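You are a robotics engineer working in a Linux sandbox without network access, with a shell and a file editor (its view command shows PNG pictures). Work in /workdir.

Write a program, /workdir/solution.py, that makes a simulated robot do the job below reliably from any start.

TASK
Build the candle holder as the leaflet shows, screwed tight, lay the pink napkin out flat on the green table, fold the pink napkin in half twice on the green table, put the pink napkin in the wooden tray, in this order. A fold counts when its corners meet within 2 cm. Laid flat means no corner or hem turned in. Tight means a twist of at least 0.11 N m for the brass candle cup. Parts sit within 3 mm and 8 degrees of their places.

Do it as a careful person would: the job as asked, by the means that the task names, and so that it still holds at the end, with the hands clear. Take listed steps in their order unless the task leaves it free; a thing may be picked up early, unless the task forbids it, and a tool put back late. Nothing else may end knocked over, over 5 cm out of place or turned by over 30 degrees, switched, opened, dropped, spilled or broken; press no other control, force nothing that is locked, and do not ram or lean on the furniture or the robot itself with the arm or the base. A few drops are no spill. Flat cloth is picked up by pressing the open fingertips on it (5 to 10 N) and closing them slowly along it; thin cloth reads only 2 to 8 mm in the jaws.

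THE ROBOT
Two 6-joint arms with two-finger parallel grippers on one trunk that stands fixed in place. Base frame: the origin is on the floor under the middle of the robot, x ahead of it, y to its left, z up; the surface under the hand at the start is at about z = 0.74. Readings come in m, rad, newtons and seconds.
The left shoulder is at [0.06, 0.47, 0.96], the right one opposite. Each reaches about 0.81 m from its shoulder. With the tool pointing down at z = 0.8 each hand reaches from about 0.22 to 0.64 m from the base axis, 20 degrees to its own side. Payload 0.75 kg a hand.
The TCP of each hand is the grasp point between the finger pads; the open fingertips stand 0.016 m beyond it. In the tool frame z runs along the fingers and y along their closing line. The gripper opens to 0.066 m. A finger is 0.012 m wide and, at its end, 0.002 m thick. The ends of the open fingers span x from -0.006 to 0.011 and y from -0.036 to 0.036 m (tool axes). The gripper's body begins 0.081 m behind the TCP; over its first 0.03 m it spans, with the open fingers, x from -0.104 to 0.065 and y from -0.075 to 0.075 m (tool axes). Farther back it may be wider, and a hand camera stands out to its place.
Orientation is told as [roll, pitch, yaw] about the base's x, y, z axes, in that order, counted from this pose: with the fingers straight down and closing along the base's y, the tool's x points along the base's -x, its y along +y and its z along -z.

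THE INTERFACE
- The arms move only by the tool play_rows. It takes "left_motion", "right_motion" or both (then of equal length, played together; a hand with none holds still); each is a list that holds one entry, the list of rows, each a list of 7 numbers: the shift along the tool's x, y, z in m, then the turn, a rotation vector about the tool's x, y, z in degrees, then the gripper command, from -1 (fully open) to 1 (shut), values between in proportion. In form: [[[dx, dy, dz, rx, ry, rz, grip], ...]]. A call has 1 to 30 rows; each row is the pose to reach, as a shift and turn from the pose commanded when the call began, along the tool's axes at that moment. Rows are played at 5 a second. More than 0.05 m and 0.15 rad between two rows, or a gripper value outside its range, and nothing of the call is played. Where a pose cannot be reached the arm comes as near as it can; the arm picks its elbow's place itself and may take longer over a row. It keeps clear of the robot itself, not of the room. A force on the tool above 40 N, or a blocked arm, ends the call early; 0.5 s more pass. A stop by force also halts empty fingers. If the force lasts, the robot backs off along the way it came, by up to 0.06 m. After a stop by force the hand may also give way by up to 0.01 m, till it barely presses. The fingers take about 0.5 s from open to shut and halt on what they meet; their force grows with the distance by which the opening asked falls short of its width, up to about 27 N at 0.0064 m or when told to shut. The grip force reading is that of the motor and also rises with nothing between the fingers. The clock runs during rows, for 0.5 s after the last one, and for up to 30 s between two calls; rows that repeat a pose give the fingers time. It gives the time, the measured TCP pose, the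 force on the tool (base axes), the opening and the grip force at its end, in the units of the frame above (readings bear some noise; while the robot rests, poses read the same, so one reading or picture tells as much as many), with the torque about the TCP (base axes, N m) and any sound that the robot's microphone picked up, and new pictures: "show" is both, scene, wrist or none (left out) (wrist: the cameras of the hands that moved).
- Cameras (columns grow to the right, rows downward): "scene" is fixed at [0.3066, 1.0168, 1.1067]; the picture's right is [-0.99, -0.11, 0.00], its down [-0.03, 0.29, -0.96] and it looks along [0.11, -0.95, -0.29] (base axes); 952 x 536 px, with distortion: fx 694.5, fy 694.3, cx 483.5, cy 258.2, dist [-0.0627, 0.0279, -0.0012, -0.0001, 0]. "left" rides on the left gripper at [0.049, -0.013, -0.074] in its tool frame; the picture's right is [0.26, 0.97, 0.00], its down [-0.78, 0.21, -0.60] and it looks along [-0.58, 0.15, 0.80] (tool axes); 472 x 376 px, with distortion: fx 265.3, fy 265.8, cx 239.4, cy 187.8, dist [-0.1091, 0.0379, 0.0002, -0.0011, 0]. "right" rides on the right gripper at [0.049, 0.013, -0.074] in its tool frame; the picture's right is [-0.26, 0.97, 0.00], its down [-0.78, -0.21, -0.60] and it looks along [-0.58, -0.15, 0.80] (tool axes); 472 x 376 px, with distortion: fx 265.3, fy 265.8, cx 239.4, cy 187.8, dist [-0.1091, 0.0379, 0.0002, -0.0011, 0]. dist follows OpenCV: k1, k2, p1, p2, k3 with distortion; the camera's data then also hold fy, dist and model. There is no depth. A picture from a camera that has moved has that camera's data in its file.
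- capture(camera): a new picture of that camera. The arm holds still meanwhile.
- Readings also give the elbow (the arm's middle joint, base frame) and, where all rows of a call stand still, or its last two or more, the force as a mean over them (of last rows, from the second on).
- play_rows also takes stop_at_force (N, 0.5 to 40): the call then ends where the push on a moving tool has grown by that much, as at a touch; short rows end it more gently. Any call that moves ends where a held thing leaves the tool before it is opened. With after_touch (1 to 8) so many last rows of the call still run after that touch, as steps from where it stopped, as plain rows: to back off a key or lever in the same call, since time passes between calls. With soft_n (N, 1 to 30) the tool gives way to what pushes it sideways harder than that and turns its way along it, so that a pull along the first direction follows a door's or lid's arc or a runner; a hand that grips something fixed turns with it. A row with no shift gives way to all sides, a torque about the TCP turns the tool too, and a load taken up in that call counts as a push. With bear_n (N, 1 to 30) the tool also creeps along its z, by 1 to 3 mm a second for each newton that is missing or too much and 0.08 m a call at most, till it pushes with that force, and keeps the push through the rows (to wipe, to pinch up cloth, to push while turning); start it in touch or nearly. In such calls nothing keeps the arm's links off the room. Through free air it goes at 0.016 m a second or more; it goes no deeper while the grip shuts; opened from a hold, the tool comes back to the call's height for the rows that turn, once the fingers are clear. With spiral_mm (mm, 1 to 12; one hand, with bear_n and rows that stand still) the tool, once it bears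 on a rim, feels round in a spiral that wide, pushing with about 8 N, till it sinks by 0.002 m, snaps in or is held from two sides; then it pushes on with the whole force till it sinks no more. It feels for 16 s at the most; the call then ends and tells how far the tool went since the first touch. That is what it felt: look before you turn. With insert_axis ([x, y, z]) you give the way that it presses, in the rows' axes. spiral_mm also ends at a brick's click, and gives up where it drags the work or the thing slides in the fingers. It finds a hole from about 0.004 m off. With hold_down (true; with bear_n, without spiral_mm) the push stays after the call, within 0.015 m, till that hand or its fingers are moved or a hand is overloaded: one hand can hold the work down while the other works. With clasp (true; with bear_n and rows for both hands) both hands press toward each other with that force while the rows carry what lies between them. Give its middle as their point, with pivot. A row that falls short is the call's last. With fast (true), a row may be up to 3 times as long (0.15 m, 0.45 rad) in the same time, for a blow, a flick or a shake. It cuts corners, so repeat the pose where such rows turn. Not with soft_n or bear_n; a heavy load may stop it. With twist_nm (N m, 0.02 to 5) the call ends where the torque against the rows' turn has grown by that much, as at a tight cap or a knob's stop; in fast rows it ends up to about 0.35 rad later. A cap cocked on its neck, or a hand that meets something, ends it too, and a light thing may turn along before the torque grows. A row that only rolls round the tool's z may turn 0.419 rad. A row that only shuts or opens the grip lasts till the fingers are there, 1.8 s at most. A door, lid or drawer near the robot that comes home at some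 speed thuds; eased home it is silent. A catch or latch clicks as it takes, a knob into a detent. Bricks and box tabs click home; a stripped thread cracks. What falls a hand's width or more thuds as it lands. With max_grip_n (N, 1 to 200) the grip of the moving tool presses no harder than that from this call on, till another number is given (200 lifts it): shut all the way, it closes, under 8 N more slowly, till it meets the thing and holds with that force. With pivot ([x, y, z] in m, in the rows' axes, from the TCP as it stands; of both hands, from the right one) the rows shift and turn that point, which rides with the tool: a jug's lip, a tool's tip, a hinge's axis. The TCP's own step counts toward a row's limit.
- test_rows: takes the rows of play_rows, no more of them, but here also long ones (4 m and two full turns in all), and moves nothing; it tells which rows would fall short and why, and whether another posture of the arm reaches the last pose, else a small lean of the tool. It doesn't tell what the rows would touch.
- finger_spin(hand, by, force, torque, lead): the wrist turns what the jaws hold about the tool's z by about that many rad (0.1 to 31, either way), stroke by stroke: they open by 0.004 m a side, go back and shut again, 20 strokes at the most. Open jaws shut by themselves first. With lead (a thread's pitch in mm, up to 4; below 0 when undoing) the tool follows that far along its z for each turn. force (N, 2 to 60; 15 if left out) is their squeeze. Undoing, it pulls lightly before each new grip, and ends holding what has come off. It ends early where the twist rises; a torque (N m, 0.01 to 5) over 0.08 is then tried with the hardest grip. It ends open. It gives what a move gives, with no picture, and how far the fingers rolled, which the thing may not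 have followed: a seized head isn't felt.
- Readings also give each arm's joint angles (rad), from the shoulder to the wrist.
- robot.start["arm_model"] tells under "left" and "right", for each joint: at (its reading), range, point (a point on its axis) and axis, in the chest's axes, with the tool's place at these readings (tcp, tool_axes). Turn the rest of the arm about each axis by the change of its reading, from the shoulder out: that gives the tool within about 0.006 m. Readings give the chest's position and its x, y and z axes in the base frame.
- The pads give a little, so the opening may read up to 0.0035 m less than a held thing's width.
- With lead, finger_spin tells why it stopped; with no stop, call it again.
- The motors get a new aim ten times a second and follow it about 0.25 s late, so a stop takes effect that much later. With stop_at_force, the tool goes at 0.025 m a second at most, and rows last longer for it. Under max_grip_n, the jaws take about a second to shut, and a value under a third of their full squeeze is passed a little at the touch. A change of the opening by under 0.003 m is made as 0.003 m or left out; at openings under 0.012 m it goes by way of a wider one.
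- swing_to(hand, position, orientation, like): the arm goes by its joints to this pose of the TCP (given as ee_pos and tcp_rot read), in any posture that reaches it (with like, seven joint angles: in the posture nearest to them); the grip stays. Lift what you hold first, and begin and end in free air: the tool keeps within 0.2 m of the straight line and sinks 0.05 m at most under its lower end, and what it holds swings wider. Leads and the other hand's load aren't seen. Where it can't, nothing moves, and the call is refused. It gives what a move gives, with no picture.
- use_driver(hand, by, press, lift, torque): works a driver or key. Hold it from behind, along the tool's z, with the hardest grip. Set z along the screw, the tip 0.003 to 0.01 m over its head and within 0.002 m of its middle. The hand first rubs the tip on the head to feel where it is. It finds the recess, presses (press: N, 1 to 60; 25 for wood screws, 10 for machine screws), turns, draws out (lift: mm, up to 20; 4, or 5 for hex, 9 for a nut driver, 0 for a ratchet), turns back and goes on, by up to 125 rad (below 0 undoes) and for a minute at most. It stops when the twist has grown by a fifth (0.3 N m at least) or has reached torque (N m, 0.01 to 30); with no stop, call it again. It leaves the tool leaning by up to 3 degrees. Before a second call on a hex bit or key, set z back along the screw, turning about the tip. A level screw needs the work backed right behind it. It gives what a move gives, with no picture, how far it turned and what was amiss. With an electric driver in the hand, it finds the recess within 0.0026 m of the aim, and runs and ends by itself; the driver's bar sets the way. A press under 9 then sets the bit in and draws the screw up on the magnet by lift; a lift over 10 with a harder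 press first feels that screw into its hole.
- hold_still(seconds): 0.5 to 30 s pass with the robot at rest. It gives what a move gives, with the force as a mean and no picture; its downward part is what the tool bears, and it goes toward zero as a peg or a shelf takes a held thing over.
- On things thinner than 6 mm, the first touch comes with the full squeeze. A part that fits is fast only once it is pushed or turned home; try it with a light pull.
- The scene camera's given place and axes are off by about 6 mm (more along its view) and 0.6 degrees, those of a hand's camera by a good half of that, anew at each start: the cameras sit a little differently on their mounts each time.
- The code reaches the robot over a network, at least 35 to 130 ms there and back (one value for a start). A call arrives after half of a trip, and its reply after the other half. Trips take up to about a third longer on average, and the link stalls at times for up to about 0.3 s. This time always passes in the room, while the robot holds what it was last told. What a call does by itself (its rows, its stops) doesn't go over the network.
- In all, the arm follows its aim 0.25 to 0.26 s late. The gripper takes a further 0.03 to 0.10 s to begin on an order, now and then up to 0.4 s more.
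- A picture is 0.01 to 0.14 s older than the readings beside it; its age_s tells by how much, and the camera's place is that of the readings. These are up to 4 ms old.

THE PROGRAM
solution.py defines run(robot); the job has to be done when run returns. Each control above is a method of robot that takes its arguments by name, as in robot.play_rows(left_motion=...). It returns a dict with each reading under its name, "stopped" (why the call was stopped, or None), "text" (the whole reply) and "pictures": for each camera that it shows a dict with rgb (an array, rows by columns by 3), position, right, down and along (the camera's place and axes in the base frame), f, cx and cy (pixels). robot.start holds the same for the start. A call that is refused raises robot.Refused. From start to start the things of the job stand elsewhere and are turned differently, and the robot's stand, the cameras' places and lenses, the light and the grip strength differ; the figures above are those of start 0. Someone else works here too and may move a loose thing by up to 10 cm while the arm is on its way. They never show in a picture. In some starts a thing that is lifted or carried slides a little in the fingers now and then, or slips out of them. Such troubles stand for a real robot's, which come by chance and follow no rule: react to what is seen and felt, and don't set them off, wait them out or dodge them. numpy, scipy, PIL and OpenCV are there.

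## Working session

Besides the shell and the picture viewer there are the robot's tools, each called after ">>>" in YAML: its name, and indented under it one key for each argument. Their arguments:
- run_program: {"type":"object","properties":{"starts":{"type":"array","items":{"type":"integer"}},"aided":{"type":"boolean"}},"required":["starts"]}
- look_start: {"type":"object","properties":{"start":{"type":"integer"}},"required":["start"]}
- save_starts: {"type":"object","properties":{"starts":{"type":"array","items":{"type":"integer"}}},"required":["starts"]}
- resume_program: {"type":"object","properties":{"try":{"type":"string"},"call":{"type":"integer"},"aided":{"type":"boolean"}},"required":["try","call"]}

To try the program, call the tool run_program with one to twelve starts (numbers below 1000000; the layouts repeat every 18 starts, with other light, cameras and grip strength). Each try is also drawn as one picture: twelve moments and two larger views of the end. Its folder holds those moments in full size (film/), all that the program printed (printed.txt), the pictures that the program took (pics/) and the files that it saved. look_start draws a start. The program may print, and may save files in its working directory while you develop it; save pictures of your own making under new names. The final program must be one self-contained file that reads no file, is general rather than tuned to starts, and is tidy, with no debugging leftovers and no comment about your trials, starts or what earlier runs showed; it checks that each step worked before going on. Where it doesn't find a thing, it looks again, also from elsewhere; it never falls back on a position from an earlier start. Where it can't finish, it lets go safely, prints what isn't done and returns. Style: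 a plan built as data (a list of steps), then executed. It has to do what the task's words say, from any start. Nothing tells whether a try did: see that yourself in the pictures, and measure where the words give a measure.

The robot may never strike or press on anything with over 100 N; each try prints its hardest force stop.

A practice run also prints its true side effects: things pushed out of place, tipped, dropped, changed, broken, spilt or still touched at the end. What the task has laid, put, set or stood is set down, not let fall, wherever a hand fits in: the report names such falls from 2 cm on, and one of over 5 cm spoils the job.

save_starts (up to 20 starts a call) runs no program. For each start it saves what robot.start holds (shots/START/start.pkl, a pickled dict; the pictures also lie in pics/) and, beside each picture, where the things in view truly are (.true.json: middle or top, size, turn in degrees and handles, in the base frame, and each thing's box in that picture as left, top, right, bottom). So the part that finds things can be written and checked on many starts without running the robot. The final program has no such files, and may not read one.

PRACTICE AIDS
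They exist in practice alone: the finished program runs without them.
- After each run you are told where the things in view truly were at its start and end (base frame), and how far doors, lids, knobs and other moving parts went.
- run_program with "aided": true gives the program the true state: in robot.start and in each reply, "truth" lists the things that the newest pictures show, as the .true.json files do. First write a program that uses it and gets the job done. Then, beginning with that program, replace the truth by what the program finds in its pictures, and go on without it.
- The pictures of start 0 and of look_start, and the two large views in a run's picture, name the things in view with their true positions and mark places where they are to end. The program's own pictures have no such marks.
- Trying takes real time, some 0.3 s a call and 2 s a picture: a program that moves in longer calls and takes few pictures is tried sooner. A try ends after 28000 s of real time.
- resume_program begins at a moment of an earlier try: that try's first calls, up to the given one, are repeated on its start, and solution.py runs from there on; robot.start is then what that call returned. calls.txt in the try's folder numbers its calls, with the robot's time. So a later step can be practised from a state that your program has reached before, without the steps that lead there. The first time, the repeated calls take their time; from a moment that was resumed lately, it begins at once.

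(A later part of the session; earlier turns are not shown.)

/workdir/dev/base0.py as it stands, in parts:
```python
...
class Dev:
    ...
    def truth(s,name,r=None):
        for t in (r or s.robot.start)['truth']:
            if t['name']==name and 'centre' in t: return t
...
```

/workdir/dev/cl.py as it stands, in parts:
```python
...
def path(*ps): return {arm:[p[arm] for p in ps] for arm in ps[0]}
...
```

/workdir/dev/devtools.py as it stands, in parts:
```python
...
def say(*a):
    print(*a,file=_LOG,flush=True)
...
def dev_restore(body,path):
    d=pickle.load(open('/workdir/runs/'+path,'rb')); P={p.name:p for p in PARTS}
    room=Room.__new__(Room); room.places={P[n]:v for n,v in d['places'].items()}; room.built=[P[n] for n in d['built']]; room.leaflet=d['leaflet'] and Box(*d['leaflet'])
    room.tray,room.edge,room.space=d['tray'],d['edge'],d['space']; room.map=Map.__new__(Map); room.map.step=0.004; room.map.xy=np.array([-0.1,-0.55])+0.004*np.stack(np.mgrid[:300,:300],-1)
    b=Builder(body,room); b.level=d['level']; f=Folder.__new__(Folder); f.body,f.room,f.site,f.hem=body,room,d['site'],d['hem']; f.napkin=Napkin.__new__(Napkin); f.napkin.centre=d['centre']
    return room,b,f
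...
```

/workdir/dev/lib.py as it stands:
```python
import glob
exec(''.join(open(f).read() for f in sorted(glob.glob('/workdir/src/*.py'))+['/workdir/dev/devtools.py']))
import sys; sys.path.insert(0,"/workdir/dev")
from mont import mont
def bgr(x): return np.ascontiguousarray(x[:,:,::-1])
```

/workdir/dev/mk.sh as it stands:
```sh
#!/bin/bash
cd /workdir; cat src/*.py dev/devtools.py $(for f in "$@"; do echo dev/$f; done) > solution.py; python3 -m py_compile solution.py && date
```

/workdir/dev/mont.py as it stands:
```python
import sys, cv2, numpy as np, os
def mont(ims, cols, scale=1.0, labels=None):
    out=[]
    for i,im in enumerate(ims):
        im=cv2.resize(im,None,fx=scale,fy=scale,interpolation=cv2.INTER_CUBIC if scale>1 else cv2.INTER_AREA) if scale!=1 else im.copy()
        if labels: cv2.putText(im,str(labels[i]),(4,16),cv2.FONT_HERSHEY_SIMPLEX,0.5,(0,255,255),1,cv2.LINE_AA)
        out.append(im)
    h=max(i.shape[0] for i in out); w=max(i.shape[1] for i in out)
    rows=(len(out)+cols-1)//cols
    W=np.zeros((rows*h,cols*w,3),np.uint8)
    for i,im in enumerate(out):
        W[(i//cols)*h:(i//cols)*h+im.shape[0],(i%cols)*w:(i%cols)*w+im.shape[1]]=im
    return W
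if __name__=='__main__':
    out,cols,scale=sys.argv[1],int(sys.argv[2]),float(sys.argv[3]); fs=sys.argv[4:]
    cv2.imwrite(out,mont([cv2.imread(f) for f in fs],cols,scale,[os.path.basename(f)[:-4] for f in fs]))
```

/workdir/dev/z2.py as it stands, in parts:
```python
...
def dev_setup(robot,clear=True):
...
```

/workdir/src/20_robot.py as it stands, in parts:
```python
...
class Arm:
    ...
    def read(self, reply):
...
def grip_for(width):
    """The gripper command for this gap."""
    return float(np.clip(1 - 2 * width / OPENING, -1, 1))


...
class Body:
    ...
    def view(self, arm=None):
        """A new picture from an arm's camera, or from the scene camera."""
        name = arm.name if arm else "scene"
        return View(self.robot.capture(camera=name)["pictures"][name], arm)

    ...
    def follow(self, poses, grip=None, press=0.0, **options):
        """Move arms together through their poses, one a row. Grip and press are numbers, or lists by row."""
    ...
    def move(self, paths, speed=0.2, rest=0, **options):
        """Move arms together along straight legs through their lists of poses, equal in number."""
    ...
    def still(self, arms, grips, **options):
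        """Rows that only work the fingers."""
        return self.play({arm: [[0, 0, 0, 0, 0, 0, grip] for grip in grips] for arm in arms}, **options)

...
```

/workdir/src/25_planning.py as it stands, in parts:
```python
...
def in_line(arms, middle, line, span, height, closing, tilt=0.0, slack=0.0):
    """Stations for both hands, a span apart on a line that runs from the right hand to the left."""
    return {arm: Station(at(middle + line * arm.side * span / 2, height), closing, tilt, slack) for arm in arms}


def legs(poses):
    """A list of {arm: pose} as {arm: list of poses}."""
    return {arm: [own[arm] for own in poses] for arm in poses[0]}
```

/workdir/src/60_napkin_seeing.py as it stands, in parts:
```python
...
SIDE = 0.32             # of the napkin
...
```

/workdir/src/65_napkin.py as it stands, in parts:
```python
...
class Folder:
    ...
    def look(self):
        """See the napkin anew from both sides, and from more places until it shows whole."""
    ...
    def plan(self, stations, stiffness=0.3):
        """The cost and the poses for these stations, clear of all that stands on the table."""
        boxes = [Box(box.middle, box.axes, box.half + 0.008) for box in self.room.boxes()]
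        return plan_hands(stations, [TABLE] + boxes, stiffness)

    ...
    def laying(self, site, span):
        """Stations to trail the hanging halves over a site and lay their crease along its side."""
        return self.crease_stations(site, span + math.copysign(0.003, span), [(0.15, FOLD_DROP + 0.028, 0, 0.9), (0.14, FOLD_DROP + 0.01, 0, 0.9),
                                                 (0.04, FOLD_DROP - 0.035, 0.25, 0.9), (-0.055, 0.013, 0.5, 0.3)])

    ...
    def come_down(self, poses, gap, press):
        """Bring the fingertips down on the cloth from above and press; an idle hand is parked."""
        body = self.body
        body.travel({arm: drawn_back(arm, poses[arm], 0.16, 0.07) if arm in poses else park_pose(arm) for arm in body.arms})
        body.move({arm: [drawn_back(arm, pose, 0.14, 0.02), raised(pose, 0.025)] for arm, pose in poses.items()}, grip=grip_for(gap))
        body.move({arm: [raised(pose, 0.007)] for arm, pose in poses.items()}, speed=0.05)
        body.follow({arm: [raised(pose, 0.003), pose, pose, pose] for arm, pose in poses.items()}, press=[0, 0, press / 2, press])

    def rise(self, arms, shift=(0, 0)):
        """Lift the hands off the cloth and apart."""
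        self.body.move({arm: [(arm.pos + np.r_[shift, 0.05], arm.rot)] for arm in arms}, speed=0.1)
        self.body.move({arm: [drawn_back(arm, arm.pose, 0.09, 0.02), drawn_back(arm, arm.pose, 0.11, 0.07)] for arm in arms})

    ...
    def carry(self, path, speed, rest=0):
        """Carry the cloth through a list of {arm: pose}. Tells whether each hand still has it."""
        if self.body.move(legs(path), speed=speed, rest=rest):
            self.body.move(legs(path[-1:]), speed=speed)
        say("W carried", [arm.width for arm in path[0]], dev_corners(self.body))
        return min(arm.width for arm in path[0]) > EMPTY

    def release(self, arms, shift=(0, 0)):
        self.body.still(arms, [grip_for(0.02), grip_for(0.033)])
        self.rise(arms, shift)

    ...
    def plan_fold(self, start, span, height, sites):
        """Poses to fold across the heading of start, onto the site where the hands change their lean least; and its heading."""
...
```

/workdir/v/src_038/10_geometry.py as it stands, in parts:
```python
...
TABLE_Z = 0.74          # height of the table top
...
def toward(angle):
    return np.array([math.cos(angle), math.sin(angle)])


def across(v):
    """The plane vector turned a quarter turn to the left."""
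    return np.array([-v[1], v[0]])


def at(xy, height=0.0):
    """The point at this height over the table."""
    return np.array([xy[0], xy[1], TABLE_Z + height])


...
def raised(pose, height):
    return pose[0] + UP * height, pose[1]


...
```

View /workdir/v/a.png

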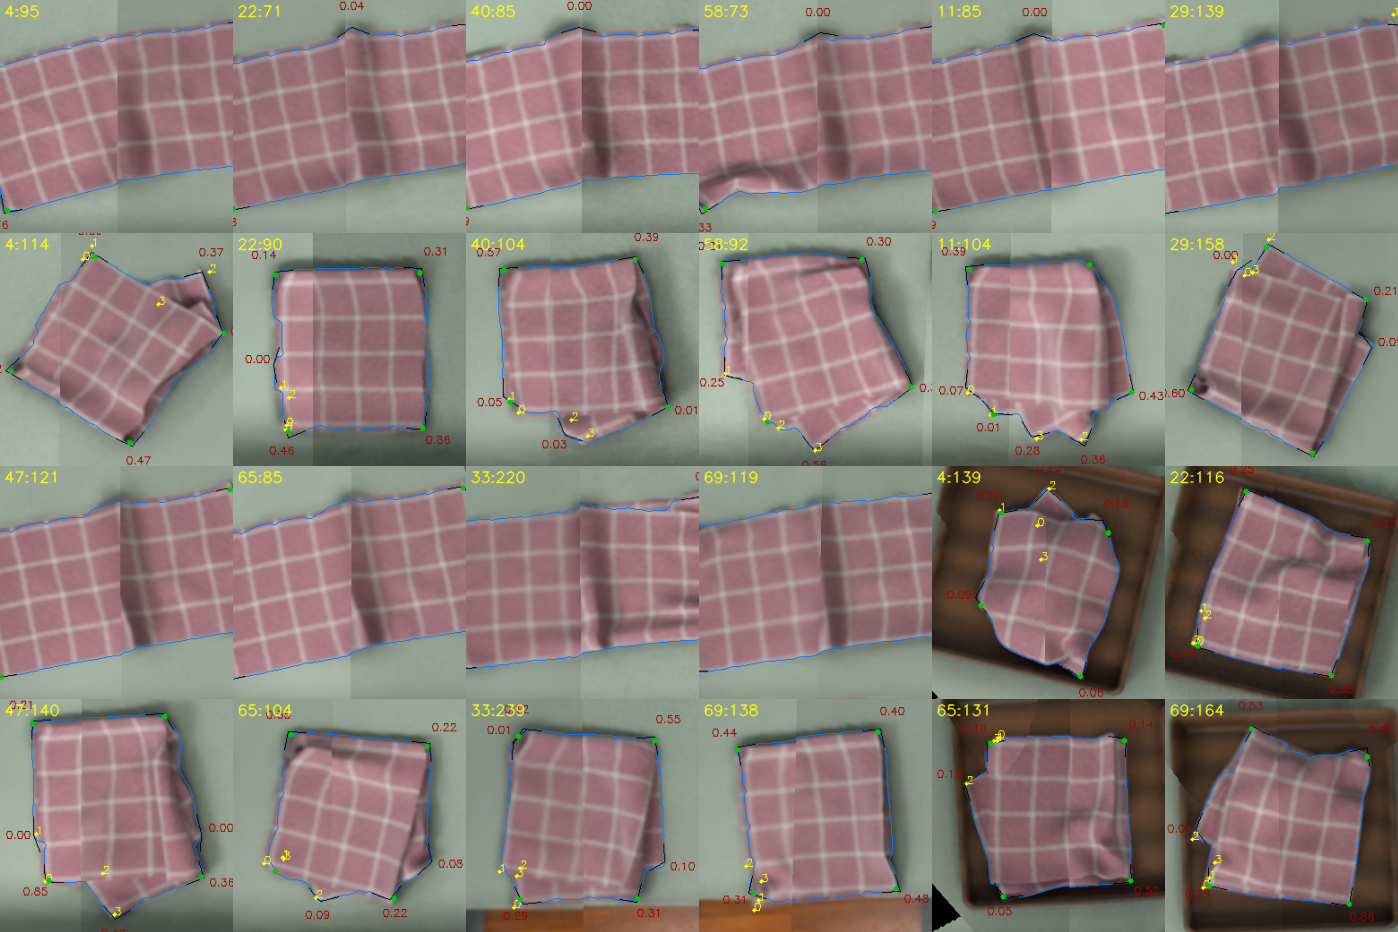

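```bash
cd /workdir; cat src/20_robot.py src/25_planning.py
```

```text
# --------------------------------------------------------------------------------------------
# Arms and cameras
# --------------------------------------------------------------------------------------------

class Arm:
    """One arm: its kinematics, the errors of its readings, and its last state."""

    JOINTS = [0, 1, 3, 4, 5, 6]
    UPPER_ARM = 0.306
    FOREARM = 0.3
    HAND = 0.2          # from the wrist to the TCP
    REACH = 0.588       # from the shoulder to the wrist, a little short of a stretched elbow
    LOWEST = 0.06       # the elbow stays this far over the shoulder, short of that joint's stop
    SAG = np.array([0, 0.04, 0.023, 0.035, 0.05, 0])                    # rad a joint gives per metre of the hand's lever
    GIVE = np.array([0.007, 0.0038, 0.0029, 0.012, 0.012, 0])           # rad a joint gives per N m
    STICK = np.array([0.0042, 0.0098, 0.0078, 0.001, 0.001, 0.003])     # rad a joint trails its command, for friction

    def __init__(self, name, start):
        model = start["arm_model"][name]
        self.name = name
        self.side = 1 if name == "left" else -1
        self.base = np.array(start["chest position"])
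        self.axes = np.array([unit(model["axis"][j]) for j in self.JOINTS])
        self.points = np.array(model["point"])[self.JOINTS]
        self.zero = np.array(model["at"])[self.JOINTS]
        self.limits = np.array(model["range"])[self.JOINTS]
        self.tcp = np.array(model["tcp"])
        left, _, right = np.linalg.svd(np.array(model["tool_axes"]).T)
        self.tool = left @ right
        self.shoulder = self.base + self.points[1]
        self.offsets = np.zeros(6)      # true joint angles less their readings
        self.mount = np.zeros(6)        # the camera's shift on its mount and its turn about the fingertips
        self.table = np.zeros(3)        # the table's colour in the camera
        self.lead = np.zeros(6)         # how far each joint's command is ahead of it
        self.load = np.zeros(6)         # and how much farther, to press the tool down
        self.aim = np.zeros(6)          # the joint angles that the last row was meant to reach
        self.read(start)
        self.grip = grip_for(self.width)
        self.resync()

    def chain(self, q):
        """Joint axes, points on them, and the tool's position and orientation at these angles."""
        rot, pos, axes, points = np.eye(3), self.base, [], []
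        for axis, point, angle in zip(self.axes, self.points, q - self.zero):
            axes.append(rot @ axis)
            points.append(rot @ point + pos)
            rot = rot @ turn(axis * angle)
            pos = points[-1] - rot @ point
        return np.array(axes), np.array(points), rot @ self.tcp + pos, rot @ self.tool

    def solve(self, pos, rot, q):
        """Joint angles near q that put the tool at this pose, or as near to it as they get."""
        for _ in range(40):
            axes, points, now_pos, now_rot = self.chain(q)
            miss = np.r_[pos - now_pos, turn_of(rot @ now_rot.T)]
            if np.abs(miss).max() < 2e-6:
                break
            jacobian = np.c_[np.cross(axes, now_pos - points), axes].T
            step = np.linalg.solve(jacobian.T @ jacobian + 1e-5 * np.eye(6), jacobian.T @ miss)
            q = q + step * min(1.0, 0.3 / max(np.abs(step).max(), 1e-9))
            q[2] = max(q[2], self.limits[2, 0] + 0.1)
        return q

    def read(self, reply):
        roll, pitch, yaw = reply[self.name + "_tcp_rot"]
        rot = turn([0, 0, yaw]) @ turn([0, pitch, 0]) @ turn([roll, 0, 0]) @ DOWN
        self.reading = (np.array(reply[self.name + "_ee_pos"]), rot)
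        self.q = self.solve(*self.reading, np.array(reply[self.name + "_joint angles"])[self.JOINTS])
        self.width = reply[self.name + "_width"]
        self.force = np.array(reply.get(self.name + "_mean force", reply[self.name + "_force"]))
        self.torque = np.array(reply[self.name + "_torque"])

    def sag(self, q):
        axes, points, tcp, tool = self.chain(q)
        return self.SAG * np.cross(axes, tcp - 0.09 * tool[:, 2] - points)[:, 2]

    def resync(self):
        """Reckon the commanded orientation, along whose axes rows are told, from the reading."""
        self.commanded = self.chain(self.q + self.sag(self.q))[3]

    def slacken(self):
        """Take it that the command lies where the arm has come to rest."""
        self.lead, self.load = np.zeros(6), np.zeros(6)

    @property
    def pose(self):
        """Where the tool truly is."""
        return self.chain(self.q + self.offsets)[2:]

    @property
    def pos(self):
        return self.pose[0]

    @property
    def rot(self):
        return self.pose[1]

    @property
    def tip(self):
        pos, rot = self.pose
        return pos + TIP * rot[:, 2]

    def forearm(self, wrist):
        """The elbow's axis and the forearm's direction, with the wrist at this place or these places."""
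        line = wrist - self.shoulder
        far = np.linalg.norm(line, axis=-1, keepdims=True)
        hinge = unit(np.cross(UP, line))
        bend = np.arccos(np.clip((self.FOREARM ** 2 + far ** 2 - self.UPPER_ARM ** 2) / (2 * self.FOREARM * far), -1, 1))
        return hinge, (np.cos(bend) * line + np.sin(bend) * np.cross(hinge, line)) / far

    def wrist(self, pos, rot):
        """The wrist's place, the forearm's roll and the wrist's pitch and roll, for a pose or for poses."""
        closing, pointing = rot[..., 1], rot[..., 2]
        place = pos - self.HAND * pointing
        hinge, forearm = self.forearm(place)
        axis = np.cross(forearm, pointing)
        angles = [np.arctan2(dot(np.cross(hinge, axis), forearm), dot(hinge, axis)),
                  np.arctan2(np.linalg.norm(axis, axis=-1), dot(forearm, pointing)),
                  np.arctan2(dot(np.cross(axis, closing), pointing), dot(axis, closing))]
        return np.concatenate([place, np.stack(angles, -1)], -1)

    def pose_of(self, wrist):
        """The pose that belongs to a wrist's place and angles."""
        hinge, forearm = self.forearm(wrist[:3])
        axis = turn(forearm * wrist[3]) @ hinge
        pointing = turn(axis * wrist[4]) @ forearm
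        closing = turn(pointing * wrist[5]) @ axis
        return wrist[:3] + self.HAND * pointing, np.stack([np.cross(closing, pointing), closing, pointing], 1)

    def glide(self, a, b, share):
        """The pose a share of the way from a to b, with the wrist on a straight line and its joints turning evenly."""
        return self.pose_of((1 - share) * self.wrist(*a) + share * self.wrist(*b))

    def reaches(self, pos, rot):
        """Whether a pose is in reach and clear of the stand, with the wrist not straight and no joint near a stop."""
        wrist = self.wrist(pos, rot)
        far = np.linalg.norm(wrist[..., :3] - self.shoulder, axis=-1)
        elbow = wrist[..., :3] - self.FOREARM * self.forearm(wrist[..., :3])[1] - self.shoulder
        clear = ((pos[..., 0] > 0.225) | (pos[..., 2] > 0.9)) & (hand_box((pos, rot)).gap(STAND) > 0)
        return (clear & (far > 0.22) & (far < self.REACH) & (elbow[..., 2] > self.LOWEST) & (np.abs(wrist[..., 3]) < 1.45)
                & (wrist[..., 4] > 0.3) & (wrist[..., 4] < 2.0) & (np.abs(wrist[..., 5]) < 2.9))

    def follows(self, *path):
        """Whether every pose along these straight legs is in reach, with no wrist roll past its stop."""
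        poses = [between(a, b, share) for a, b in zip(path, path[1:]) for share in np.linspace(0, 1, 7)]
        return (all(self.reaches(*pose) for pose in poses)
                and np.abs(np.diff([self.wrist(*pose)[5] for pose in poses])).max() < 2)

    def bearing(self, xy):
        return heading(np.asarray(xy)[:2] - self.shoulder[:2])

    def leaning(self, tip, yaw, most=0.8):
        """The most upright pose that puts the fingertips at tip with this yaw, or None."""
        for lean in np.arange(0, most + 0.001, 0.025):
            rot = attitude(yaw, lean)
            if self.reaches(tip - TIP * rot[:, 2], rot):
                return tip - TIP * rot[:, 2], rot
        return None

    def reaching(self, tip, rot, most=1.25):
        """The pose with the fingertips at tip that is tilted least from rot, outward, to be in reach; or None."""
        hinge = np.r_[-across(toward(self.bearing(tip))), 0]
        for tilt in np.arange(0, most + 0.001, 0.025):
            tilted = turn(hinge * tilt) @ rot
            if self.reaches(tip - TIP * tilted[:, 2], tilted):
                return tip - TIP * tilted[:, 2], tilted
        return None

    def rows(self, poses, grips, presses):
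        """The rows that lead through these true poses with these downward forces.

        Each joint is led by what its friction holds back and by what it gives under the force. Rows count
        from the last command, which the readings give away only while the tool presses on nothing.
        """
        q, lead, rows = self.aim if self.load.any() else self.q, self.lead, []
        start = self.chain(q + self.sag(q) + lead + self.load)[2:]
        if not self.load.any() and norm(turn_of(self.commanded @ start[1].T)) > 0.06:
            self.resync()
        turned_at = q + self.load
        for pose, grip, press in zip(poses, grips, presses):
            q = self.solve(*pose, q + self.offsets) - self.offsets
            axes, points, tcp, tool = self.chain(q)
            self.load = -press * self.GIVE * np.cross(axes, tcp + TIP * tool[:, 2] - points)[:, 2]
            moves = np.abs(q + self.load - turned_at) > 0.0012
            lead = np.where(moves, self.STICK * np.sign(q + self.load - turned_at), lead)
            turned_at = np.where(moves, q + self.load, turned_at)
            pos, rot = self.chain(q + self.sag(q) + lead + self.load)[2:]
            shift = self.commanded.T @ (pos - start[0])
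            swing = self.commanded.T @ turn_of(rot @ start[1].T)
            rows.append([*shift, *np.degrees(swing), grip])
        self.aim, self.lead = q, lead
        return rows


def halved(rows):
    """The arms' rows, with more put in wherever a step would be too long."""
    table = np.array(list(rows.values()))
    while True:
        steps = np.diff(table[..., :6], axis=1, prepend=0)
        long = ((np.linalg.norm(steps[..., :3], axis=2) > 0.049) | (np.linalg.norm(steps[..., 3:], axis=2) > 8.4)).any(0)
        if not long.any():
            return dict(zip(rows, table))
        middles = table - np.pad(steps, ((0, 0), (0, 0), (0, 1))) / 2
        table = np.insert(table, np.flatnonzero(long), middles[:, long], axis=1)


def grip_for(width):
    """The gripper command for this gap."""
    return float(np.clip(1 - 2 * width / OPENING, -1, 1))


class View:
    """A picture with its camera. The place of a hand's camera follows that arm's calibration."""

    def __init__(self, picture, arm=None):
        self.rgb = np.ascontiguousarray(picture["rgb"])
        self.size = np.array(self.rgb.shape[1::-1])
        self.matrix = np.array([[picture["f"], 0, picture["cx"]],
                                [0, picture.get("fy", picture["f"]), picture["cy"]], [0, 0, 1.0]])
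        self.dist = np.array(picture.get("dist", np.zeros(5)), float)
        left, _, right = np.linalg.svd(np.stack([picture[k] for k in ("right", "down", "along")], 1))
        self.told = (np.array(picture["position"], float), left @ right)
        self.arm = arm
        if arm:
            self.joints = arm.chain(arm.q)
            self.width = arm.width
        self.place()

    def free(self):
        """The pixels that the fingers leave free."""
        return ~finger_mask(self, 4)

    def tint(self):
        """The log colours, less those of the table."""
        return log_colour(self.rgb) - self.arm.table

    def placed(self, offsets, mount):
        """The camera's pose, given these errors of the joints and of its mount."""
        axes, points, tcp, tool = self.joints
        tip, twist = tcp + TIP * tool[:, 2], turn(tool @ mount[3:])
        pos, rot = tip + twist @ (self.told[0] - tip) + tool @ mount[:3], twist @ self.told[1]
        for j in range(5, -1, -1):
            swing = turn(axes[j] * offsets[j])
            pos, rot = points[j] + swing @ (pos - points[j]), swing @ rot
        return pos, rot

    def place(self):
        arm = self.arm
        self.pos, self.rot = self.placed(arm.offsets, arm.mount) if arm else self.told

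    def project(self, points):
        """Pixels of base-frame points; far outside the picture for what the camera cannot see."""
        local = (np.asarray(points, float) - self.pos) @ self.rot
        flat = local[..., :2] / np.maximum(local[..., 2:], 1e-6)
        x, y = flat[..., 0], flat[..., 1]
        r2 = np.minimum(x * x + y * y, 4.0)
        k1, k2, p1, p2, k3 = self.dist
        gain = 1 + r2 * (k1 + r2 * (k2 + r2 * k3))
        u = x * gain + 2 * p1 * x * y + p2 * (r2 + 2 * x * x)
        v = y * gain + p1 * (r2 + 2 * y * y) + 2 * p2 * x * y
        pixels = np.stack([u, v], -1) * np.diag(self.matrix)[:2] + self.matrix[:2, 2]
        return np.where(r2[..., None] < 4.0, pixels, -1e4)

    def local_rays(self, pixels):
        pixels = np.asarray(pixels, float)
        flat = cv2.undistortPoints(pixels.reshape(-1, 1, 2), self.matrix, self.dist)[:, 0]
        rays = np.c_[flat, np.ones(len(flat))]
        return (rays / np.linalg.norm(rays, axis=1, keepdims=True)).reshape(*pixels.shape[:-1], 3)

    def rays(self, pixels):
        return self.local_rays(pixels) @ self.rot.T

    def ground(self, pixels, height=0.0):
        """Where the rays of these pixels meet the level at this height over the table."""
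        rays = self.rays(pixels)
        return self.pos + rays * ((TABLE_Z + height - self.pos[2]) / np.minimum(rays[..., 2:], -1e-3))

    def sample(self, image, points):
        """Values of an image of this view at the pixels of a 2-D array of points."""
        pixels = self.project(points).astype(np.float32)
        return cv2.remap(image, pixels[..., 0], pixels[..., 1], cv2.INTER_LINEAR)


class Body:
    """The robot's two arms, moved in true base-frame poses."""

    def __init__(self, robot):
        self.robot = robot
        self.left, self.right = self.arms = [Arm(name, robot.start) for name in ("left", "right")]
        self.reply = robot.start

    def take(self, reply):
        self.reply = reply
        for arm in self.arms:
            arm.read(reply)
        return reply

    def view(self, arm=None):
        """A new picture from an arm's camera, or from the scene camera."""
        name = arm.name if arm else "scene"
        return View(self.robot.capture(camera=name)["pictures"][name], arm)

    def play(self, rows, **options):
        """Play rows, given for each arm; tells why the call was stopped, or None."""
        motions = {arm.name + "_motion": [np.array(own, float).tolist()] for arm, own in rows.items()}
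        try:
            stopped = self.take(self.robot.play_rows(**motions, **options))["stopped"]
        except self.robot.Refused as refusal:
            for arm in rows:
                arm.slacken()
            raise Again(f"the robot refuses a move: {refusal}")
        for arm, own in rows.items():
            swing = np.radians(own[-1][3:6])
            arm.grip = own[-1][6]
            arm.commanded = arm.commanded @ turn(swing)
            if stopped:
                arm.slacken()
                if norm(swing) > 0.02:
                    arm.resync()
        return stopped

    def follow(self, poses, grip=None, press=0.0, **options):
        """Move arms together through their poses, one a row. Grip and press are numbers, or lists by row."""
        total = len(next(iter(poses.values())))
        size = math.ceil(total / math.ceil(total / 20))
        for first in range(0, total, size):
            part = slice(first, first + size)
            rows = {arm: arm.rows(own[part], np.resize(arm.grip if grip is None else grip, total)[part],
                                  np.resize(press, total)[part]) for arm, own in poses.items()}
            stopped = self.play(halved(rows), **options)
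            if stopped:
                return stopped
            for arm, own in poses.items():
                if not arm.load.any():
                    arm.lead = np.clip(arm.aim + arm.lead - arm.q, -arm.STICK, arm.STICK)
                goal = own[part][-1]
                if norm(goal[0] - arm.pos) > 0.03 or norm(turn_of(goal[1] @ arm.rot.T)) > 0.2:
                    arm.slacken()
                    stopped = "the arm falls short"
                    say("W SHORT", arm.name, goal[0], arm.pos)
            if stopped:
                return stopped
        return None

    def move(self, paths, speed=0.2, rest=0, **options):
        """Move arms together along straight legs through their lists of poses, equal in number."""
        poses = {arm: [] for arm in paths}
        last = {arm: arm.pose for arm in paths}
        for leg in zip(*paths.values()):
            goal = dict(zip(paths, leg))
            count = max(max(norm(goal[arm][0] - last[arm][0]) * 5 / speed,
                            norm(turn_of(goal[arm][1] @ last[arm][1].T)) / 0.11) for arm in paths)
            count = max(1, math.ceil(count))
            for arm in paths:
                poses[arm] += [between(last[arm], goal[arm], (k + 1) / count) for k in range(count)]
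            last = goal
        return self.follow({arm: own + own[-1:] * rest for arm, own in poses.items()}, **options)

    def travel(self, goals, speed=0.25, **options):
        """Move arms through free air to their poses, however far their wrists have to turn."""
        starts = {arm: arm.pose for arm in goals}
        shares = np.linspace(0, 1, 9)
        paths = {arm: [arm.glide(starts[arm], goals[arm], share) for share in shares] for arm in goals}
        step = max(max(norm(b[0] - a[0]) * 5 / speed, norm(turn_of(b[1] @ a[1].T)) / 0.135)
                   for path in paths.values() for a, b in zip(path, path[1:]))
        count = max(1, math.ceil(8 * step))
        return self.follow({arm: [arm.glide(starts[arm], goals[arm], (k + 1) / count) for k in range(count)]
                            for arm in goals}, **options)

    def go(self, arm, *path, **options):
        return self.move({arm: path}, **options)

    def still(self, arms, grips, **options):
        """Rows that only work the fingers."""
        return self.play({arm: [[0, 0, 0, 0, 0, 0, grip] for grip in grips] for arm in arms}, **options)

    def roll(self, arm, angle, step=0.4, grip=None, **options):
        """Turn only the last joint, by this much a row."""
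        count = math.ceil(abs(angle) / step)
        arm.aim = arm.aim - np.r_[np.zeros(5), angle]
        grip = arm.grip if grip is None else grip
        return self.play({arm: [[0, 0, 0, 0, 0, math.degrees(angle) * (k + 1) / count, grip] for k in range(count)]}, **options)

    def settle(self, goals, within=0.001, tries=4):
        """Bring arms to their poses against the friction of their joints."""
        for _ in range(tries):
            off = {arm: [pose] for arm, pose in goals.items()
                   if norm(pose[0] - arm.pos) > within or norm(turn_of(pose[1] @ arm.rot.T)) > 12 * within}
            if not off:
                return True
            self.move(off, speed=0.1)
        return False


# --------------------------------------------------------------------------------------------
# Planning how the hands hold cloth
# --------------------------------------------------------------------------------------------

LEANS = np.arange(-1.2, 1.21, 0.1)
LEANED = np.array([attitude(0, lean) for lean in LEANS])


class Station:
    """A place for the fingertips, with their closing line level along a heading or tilted toward it.

    The hand is free to lean about that line, and to tilt by up to slack more or less.
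    """

    def __init__(self, tip, closing, tilt=0.0, slack=0.0):
        self.tip, self.closing, self.tilt, self.slack = np.array(tip, float), closing, tilt, slack

    def choices(self, arm, flip, obstacles):
        """For each lean, the cost, position and orientation of an arm's best pose, with its hand this way round."""
        tilts = np.arange(-self.slack, self.slack + 0.01, 0.15)
        tilts -= tilts[np.abs(tilts).argmin()]
        hinge = np.r_[-across(toward(self.closing)), 0]
        leaned = turn(UP * (self.closing + flip * math.pi / 2)) @ LEANED
        rot = np.array([turn(hinge * (self.tilt + tilt)) for tilt in tilts])[:, None] @ leaned
        pos = tipped(self.tip, rot)[0]
        good = arm.reaches(pos, rot)
        for box in obstacles:
            good[good] = hand_box((pos[good], rot[good])).gap(box) > 0.005
        cost = np.where(good, np.add.outer(1.5 * tilts ** 2, LEANS ** 2) + 0.03 * arm.wrist(pos, rot)[..., 5] ** 2, np.inf)
        best = cost.argmin(0), np.arange(len(LEANS))
        return cost[best], pos[best], rot[best]


def joint_cost(choices):
    """The cost of the arms' choices taken together, by their leans; infinite where the hands would meet."""
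    cost = functools.reduce(np.add.outer, [own[0] for own in choices]).copy()
    if len(choices) == 2:
        picks = np.nonzero(np.isfinite(cost))
        first, second = (hand_box((pos[pick], rot[pick])) for (_, pos, rot), pick in zip(choices, picks))
        cost[picks] += np.where(first.gap(second) > 0.02, 0, np.inf)
    return cost


def plan_hands(stations, obstacles, stiffness):
    """Poses for a list of {arm: Station}: their cost and a list of {arm: pose}, or infinity and None.

    The stiffness weighs how a hand's lean changes from one station to the next.
    """
    arms, best = list(stations[0]), (math.inf, None)
    choices = functools.cache(lambda k, arm, flip: stations[k][arm].choices(arm, flip, obstacles))
    change = stiffness * np.subtract.outer(LEANS, LEANS) ** 2
    for flips in itertools.product((1, -1), repeat=len(arms)):
        totals, reached = [], 0.0
        while len(totals) < len(stations) and np.isfinite(reached).any():
            reached = reached + joint_cost([choices(len(totals), *key) for key in zip(arms, flips)])
            totals.append(reached)
            for _ in arms:
                reached = (reached[..., None] + change).min(-2).T
        if not totals[-1].min() / len(stations) < best[0]:
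            continue
        poses, ahead = [], 0.0
        for k in reversed(range(len(stations))):
            picks = np.unravel_index((totals[k] + ahead).argmin(), totals[k].shape)
            ahead = functools.reduce(np.add.outer, [change[pick] for pick in picks])
            poses.insert(0, {arm: tuple(own[pick] for own in choices(k, arm, flip)[1:]) for arm, flip, pick in zip(arms, flips, picks)})
        if np.abs(np.diff([[arm.wrist(*own[arm])[5] for arm in arms] for own in poses], axis=0)).max(initial=0) < 2:
            best = totals[-1].min() / len(stations), poses
    return best


def in_line(arms, middle, line, span, height, closing, tilt=0.0, slack=0.0):
    """Stations for both hands, a span apart on a line that runs from the right hand to the left."""
    return {arm: Station(at(middle + line * arm.side * span / 2, height), closing, tilt, slack) for arm in arms}


def legs(poses):
    """A list of {arm: pose} as {arm: list of poses}."""
    return {arm: [own[arm] for own in poses] for arm in poses[0]}
```

```bash
cd /workdir; ls runs/040_start22/*.pkl; sed -n 58,61p runs/040_start22/calls.txt | cut -c1-150; cat > dev/z5.py <<'EOF'
def snap(body,tag,arms=None):
    for a in arms or body.arms:
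        v=body.view(a); cv2.imwrite(f'snap_{body.robot.n:03d}_{tag}_{a.name[0]}.png',v.rgb[...,::-1])
    t=body.robot.truth['pink napkin']
    say('W',tag,[[round(x*1000) for x in (c[0],c[1],c[2]-TABLE_Z)] for c in t['own_corners']],'top',round(1000*(t['top_z']-TABLE_Z)),[((a.tip-at((0,0)))*1000).round().astype(int).tolist() for a in body.arms],[a.width for a in body.arms],[round(a.force[2]) for a in body.arms])
def ridge(f,gap,press,span,push,shift=0):
    nap=f.napkin; body=f.body; mid=nap.middle+shift*toward(nap.angle)
    poses=f.plan([in_line(body.arms,mid,across(toward(nap.angle)),s,0.001,nap.angle) for s in (span,span-2*push)],60)[1]
    f.come_down(poses[0],gap,press); snap(body,'pressed')
    body.move(legs(poses[1:]),speed=0.02,press=press); snap(body,'pushed')
    f.rise(body.arms)
def fold2(f,middle,angle,width,inset,height,gap,press,stop=None,lay=True):
    body=f.body; side=1
    start,span=(middle,angle-side*math.pi/2+math.pi),-(width-2*inset)
    sites=f.sites((SIDE/4,SIDE/4),0.07,[(0.40,0.03*side,math.pi)],lambda site:[f.laying(site,span)])
    poses,ang=f.plan_fold(start,span,height,sites); p=poses[0]
    f.come_down(p,gap,press); snap(body,'down')
    if press:
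        body.still(p,[grip_for(w) for w in np.arange(gap-0.004,stop-0.001,-0.004)]); snap(body,'gathered')
        body.follow({arm:[pose,pose,raised(pose,0.003),raised(pose,0.004)] for arm,pose in p.items()},press=[press/2,press/4,0,0]); gap=stop
    else:
        body.still(p,[grip_for(w) for w in np.arange(gap-0.005,0.019,-0.005)]); snap(body,'half'); gap=0.02
    if body.still(p,[grip_for(w) for w in np.r_[np.arange(gap-0.005,0.012,-0.005),0,0]]): body.still(p,[1,1])
    snap(body,'shut')
    body.move({arm:[raised(pose,0.05)] for arm,pose in p.items()},speed=0.08); snap(body,'lifted')
    body.move(legs(poses[1:2]),speed=0.12,rest=4); snap(body,'hang')
    if lay:
        f.carry(poses[2:-2],0.12,rest=3); f.carry(poses[-2:],0.12); f.release(body.arms,-0.015*toward(ang)); f.look()
def setup(robot,state):
    robot,body,room,b,f=dev_setup(robot); room,b,f=dev_restore(body,state); return robot,body,room,f
EOF
cat > dev/z6.py <<'EOF'
def run(robot):
    robot,body,room,f=setup(robot,'040_start22/state059.pkl')
    nap=f.look(); mid,ang,w=nap.middle,nap.angle,nap.sizes[0]
    ridge(f,0,5,0.10,0.026)
    fold2(f,mid,ang,w,0.02,0.006,0.045,0,lay=False)
EOF
cat > dev/s.py <<'EOF'
"""snaps of a run: dir hand cols"""
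exec(open('/workdir/dev/lib.py').read())
import glob
d=sorted(glob.glob(f'runs/{sys.argv[1]}*'))[-1]; fs=sorted(glob.glob(d+f'/snap_*_[{sys.argv[2]}].png'))
if len(sys.argv)>4: fs=[f for f in fs if any(k in f for k in sys.argv[4].split(','))]
fs.sort(key=lambda f:f[-5])
cv2.imwrite('v/a.png',mont([cv2.imread(f) for f in fs],int(sys.argv[3]),min(1,1420/472/int(sys.argv[3])),[os.path.basename(f)[5:-4] for f in fs]))
print(''.join(l[:230].rstrip()+'\n' for l in open(d+'/dev.txt') if l.startswith(('W','LOOK'))))
EOF
dev/mk.sh z2.py z5.py z6.py
```

```text
runs/040_start22/log.pkl
runs/040_start22/state018.pkl
runs/040_start22/state042.pkl
runs/040_start22/state059.pkl
runs/040_start22/state071.pkl
runs/040_start22/state090.pkl
runs/040_start22/state094.pkl
58 114.1 s capture
59 114.2 s capture
60 118.1 s play_rows
61 121.4 s play_rows
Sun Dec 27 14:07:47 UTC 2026
```

>>> resume_program:
  try: "040_start22"
  call: 59
  aided: true

```text
start 22: the program ran to its end; ended at 161 s after 33 calls; force stops 0; side effects: napkin is still touched; picture: runs/041_start22/film.png
truly, at the start (base frame, m): birch foot middle [0.448, 0.241, 0.769], turned 80.0 degrees; teal leaf collar middle [0.333, 0.473, 0.746], turned 74.0 degrees; red berry ring middle [0.464, 0.46, 0.746], turned 24.0 degrees; brass drip dish middle [0.306, 0.242, 0.745], turned 159.0 degrees; short red candle middle [0.473, 0.379, 0.777], turned -174.0 degrees; brass candle cup middle [0.539, 0.205, 0.755], turned -31.0 degrees; pink napkin middle [0.377, 0.057, 0.755], its own corners [[0.406, 0.096, 0.741], [0.459, 0.039, 0.744], [0.405, -0.079, 0.741], [0.29, 0.142, 0.741]], 33% lying open; green table top [0.555, 0.05, 0.74], turned -90.0 degrees; wooden tray top [0.515,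 -0.271, 0.745], turned -104.0 degrees; wooden tray middle [0.515, -0.271, 0.754], turned -104.0 degrees
truly, at the end (base frame, m): birch foot middle [0.454, 0.353, 0.769], turned 75.0 degrees; teal leaf collar middle [0.333, 0.473, 0.746], turned 74.0 degrees; red berry ring middle [0.464, 0.46, 0.746], turned 24.0 degrees; brass drip dish middle [0.311, 0.332, 0.745], turned 153.0 degrees; short red candle middle [0.479, 0.404, 0.777], turned 162.0 degrees; brass candle cup middle [0.543, 0.319, 0.755], turned -32.0 degrees; pink napkin middle [0.449, 0.07, 0.842], its own corners [[0.52, 0.087, 0.8], [0.537, 0.072, 0.816], [0.529, 0.072, 0.802], [0.531, 0.07, 0.765]], 11% lying open; green table top [0.555, 0.05, 0.74], turned -90.0 degrees; candle holder leaflet middle [0.766, 0.241, 0.873], turned -82.0 degrees; wooden tray middle [0.515, -0.271, 0.754], turned -104.0 degrees
truly, parts that move: brown mailer left inner wall turns from 90 (shut) to 0 (open) degrees: -0 at the start, -0 to -0 on the way, -0 at the end; brown mailer left wall top turns from 90 (shut) to 0 (open) degrees: -0 at the start, -0 to -0 on the way, -0 at the end; brown mailer left outer wall turns from 90 (shut) to 0 (open) degrees: -0 at the start, -0 to -0 on the way, -0 at the end; brown mailer left back ear turns from 90 (shut) to 0 (open) degrees: 0 at the start, 0 to 0 on the way, 0 at the end
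```

```bash
cd /workdir; python3 dev/s.py 041 lr 4
```

```text
LOOK 3 rt 4 area 0.492 [157. 316. 147. 309.] [349. 346.] [162. 326.] [3. 5. 0. 9.] True 0.5 0.758 [[455, 234, 10], [511, -81, 3], [507, -86, 1], [455, 232, 1]]
W pressed [[455, 234, 10], [511, -81, 3], [507, -86, 1], [455, 232, 1]] top 18 [[392, 118, -1], [411, 21, 5]] [0.0, 0.0] [6, 11]
W pushed [[452, 215, 11], [512, -64, 3], [508, -68, 1], [453, 213, 1]] top 35 [[398, 94, 0], [415, 41, 5]] [0.0, 0.0] [7, 11]
W fold (array([0.4023, 0.0657]), 1.7619679501158447) (array([0.4 , 0.03]), 3.141592653589793) -0.122 [[0.1, 0.1, 0.1, 0.1, 0.1, 0.1, 0.1], [-0.5, -0.5, -0.5, -0.5, -0.5, -0.5, -0.5]]
W down [[451, 216, 11], [514, -68, 3], [510, -71, 1], [453, 214, 1]] top 20 [[463, 78, -1], [345, 55, 9]] [0.0451, 0.0451] [3, 4]
W half [[464, 209, 8], [524, -50, 4], [521, -54, 1], [459, 212, 1]] top 19 [[463, 79, -2], [345, 51, 6]] [0.0185, 0.0202] [4, 3]
W shut [[472, 202, 9], [528, -39, 4], [525, -42, 1], [460, 212, 1]] top 23 [[462, 79, -2], [346, 51, 5]] [0.0053, 0.0] [4, 3]
W lifted [[486, 191, 5], [533, -22, 3], [530, -24, 1], [459, 216, 1]] top 64 [[464, 80, 43], [348, 54, 57]] [0.0053, 0.0] [-4, -6]
W hang [[521, 86, 61], [537, 72, 76], [530, 71, 62], [531, 69, 25]] top 195 [[469, 76, 176], [345, 57, 178]] [0.0053, 0.0] [-1, -5]
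```

View /workdir/v/a.png

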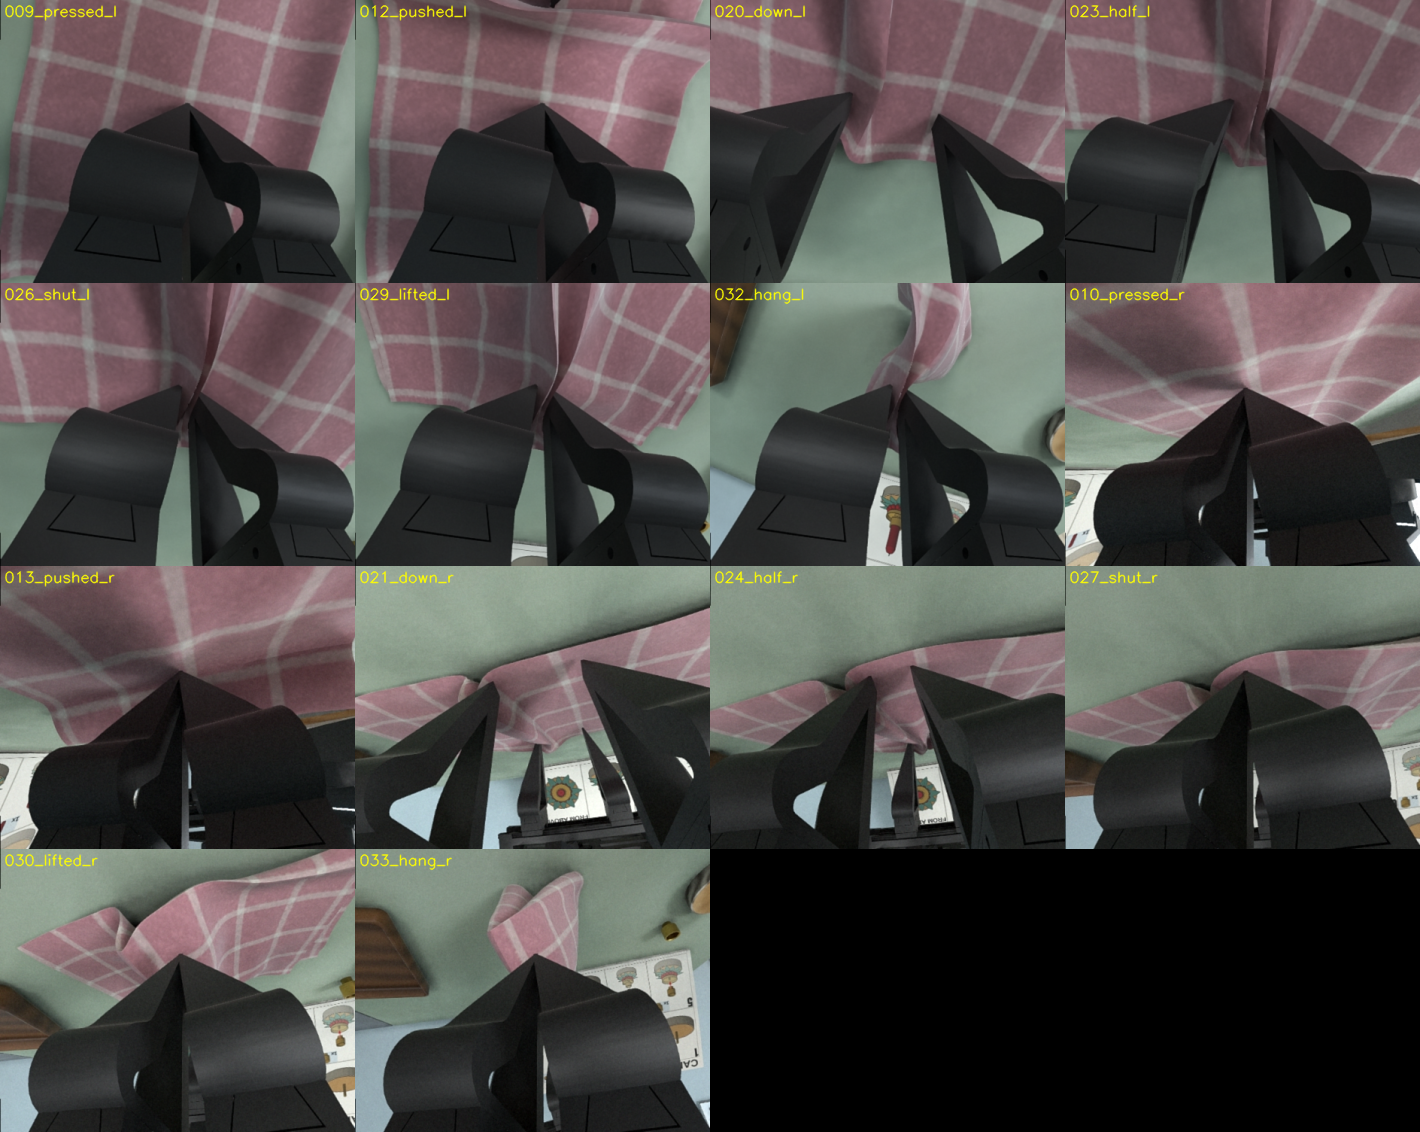

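```bash
cd /workdir; python3 - <<'EOF'
import cv2,numpy as np
d='runs/041_start22/snap_'
ims=[cv2.imread(d+n+'.png') for n in ('020_down_l','029_lifted_l','021_down_r','030_lifted_r')]
ims=[cv2.resize(i[0:250,60:420],None,fx=2,fy=2,interpolation=cv2.INTER_CUBIC) for i in ims]
cv2.imwrite('v/a.png',np.vstack([np.hstack(ims[:2]),np.hstack(ims[2:])]))
EOF
grep -E '^  \[' runs/041_start22/dev.txt | sed -n 5,22p | cut -c1-220; tail -1 runs/041_start22/dev.txt; grep -o 'rt=[0-9]*' runs/041_start22/dev.txt | tail -1
```

```text
  [5] t=123.0 rt=14 play_rows  l:13 [0.3478, 0.1704, 0.9243] F[1.3, -0.4, 3.0] Tz-0.18 w0.0658 r:13 [0.3802, -0.0527, 0.9253] F[-3.5, -4.8, 0.7] Tz0.01 w0.0658 
  [6] t=124.9 rt=17 play_rows  l:5 [0.3999, 0.1221, 0.7881] F[-6.9, 5.6, 3.1] Tz-0.06 w0.0 r:5 [0.4266, 0.0049, 0.7917] F[-5.9, -6.7, 3.3] Tz-0.04 w0.0 
  [7] t=126.2 rt=20 play_rows  l:2 [0.4008, 0.1224, 0.7698] F[1.6, -1.2, 1.9] Tz-0.08 w0.0 r:2 [0.4262, 0.0036, 0.7719] F[1.3, 1.2, 2.7] Tz0.03 w0.0 
  [8] t=127.6 rt=28 play_rows  l:4 [0.3997, 0.1243, 0.7608] F[-3.3, 0.8, 6.1] Tz0.09 w0.0 r:4 [0.4274, 0.004, 0.7691] F[3.4, 3.6, 11.0] Tz0.04 w0.0 
  [9] capture left
  [10] capture right
  [11] t=130.0 rt=42 play_rows  l:7 [0.4061, 0.0994, 0.7616] F[-6.3, 6.7, 7.0] Tz0.0 w0.0 r:7 [0.4309, 0.0238, 0.7694] F[-6.0, -8.9, 10.9] Tz0.03 w0.0 
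  [12] capture left
  [13] capture right
  [14] t=131.7 rt=53 play_rows  l:3 [0.4055, 0.0983, 0.8094] F[-0.8, 0.4, -5.4] Tz-0.01 w0.0 r:3 [0.4285, 0.021, 0.8073] F[8.8, 9.2, -5.4] Tz-0.05 w0.0 
  [15] t=133.3 rt=56 play_rows  l:5 [0.3553, 0.1465, 0.9206] F[6.3, -6.7, -1.8] Tz0.11 w0.0 r:5 [0.3827, -0.0337, 0.9177] F[7.4, 7.2, -1.7] Tz0.03 w0.0 
  [16] t=142.0 rt=70 play_rows  l:15 [0.4146, 0.1209, 0.9298] F[-9.4, 9.6, -0.9] Tz0.11 w0.0 r:15 [0.3104, -0.0207, 0.9258] F[-3.5, -9.4, -0.3] Tz0.07 w0.0 
  [17] t=143.8 rt=73 play_rows  l:5 [0.4682, 0.0687, 0.7954] F[-13.6, 12.7, 2.0] Tz-0.07 w0.0451 r:5 [0.344, 0.0432, 0.7939] F[-3.9, -10.8, 2.7] Tz0.02 w0.0451 
  [18] t=145.0 rt=80 play_rows  l:3 [0.4703, 0.0665, 0.7766] F[-0.7, -0.3, 3.1] Tz-0.09 w0.0451 r:3 [0.3466, 0.042, 0.7716] F[-1.2, -0.4, 2.4] Tz0.02 w0.0451 
  [19] t=146.5 rt=88 play_rows  l:4 [0.4661, 0.0689, 0.7616] F[4.1, -5.0, 3.4] Tz-0.03 w0.0451 r:4 [0.3465, 0.0411, 0.764] F[-0.3, 0.8, 3.4] Tz0.03 w0.0451 
  [20] capture left
  [21] capture right
  [22] t=149.2 rt=105 play_rows  l:5 [0.4659, 0.0699, 0.7612] F[-6.7, 5.0, 4.3] Tz0.04 w0.0185 r:5 [0.3461, 0.0381, 0.7608] F[-4.1, -8.1, 2.8] Tz0.04 w0.0202 
W hang [[521, 86, 61], [537, 72, 76], [530, 71, 62], [531, 69, 25]] top 195 [[469, 76, 176], [345, 57, 178]] [0.0053, 0.0] [-1, -5]
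rt=169
```

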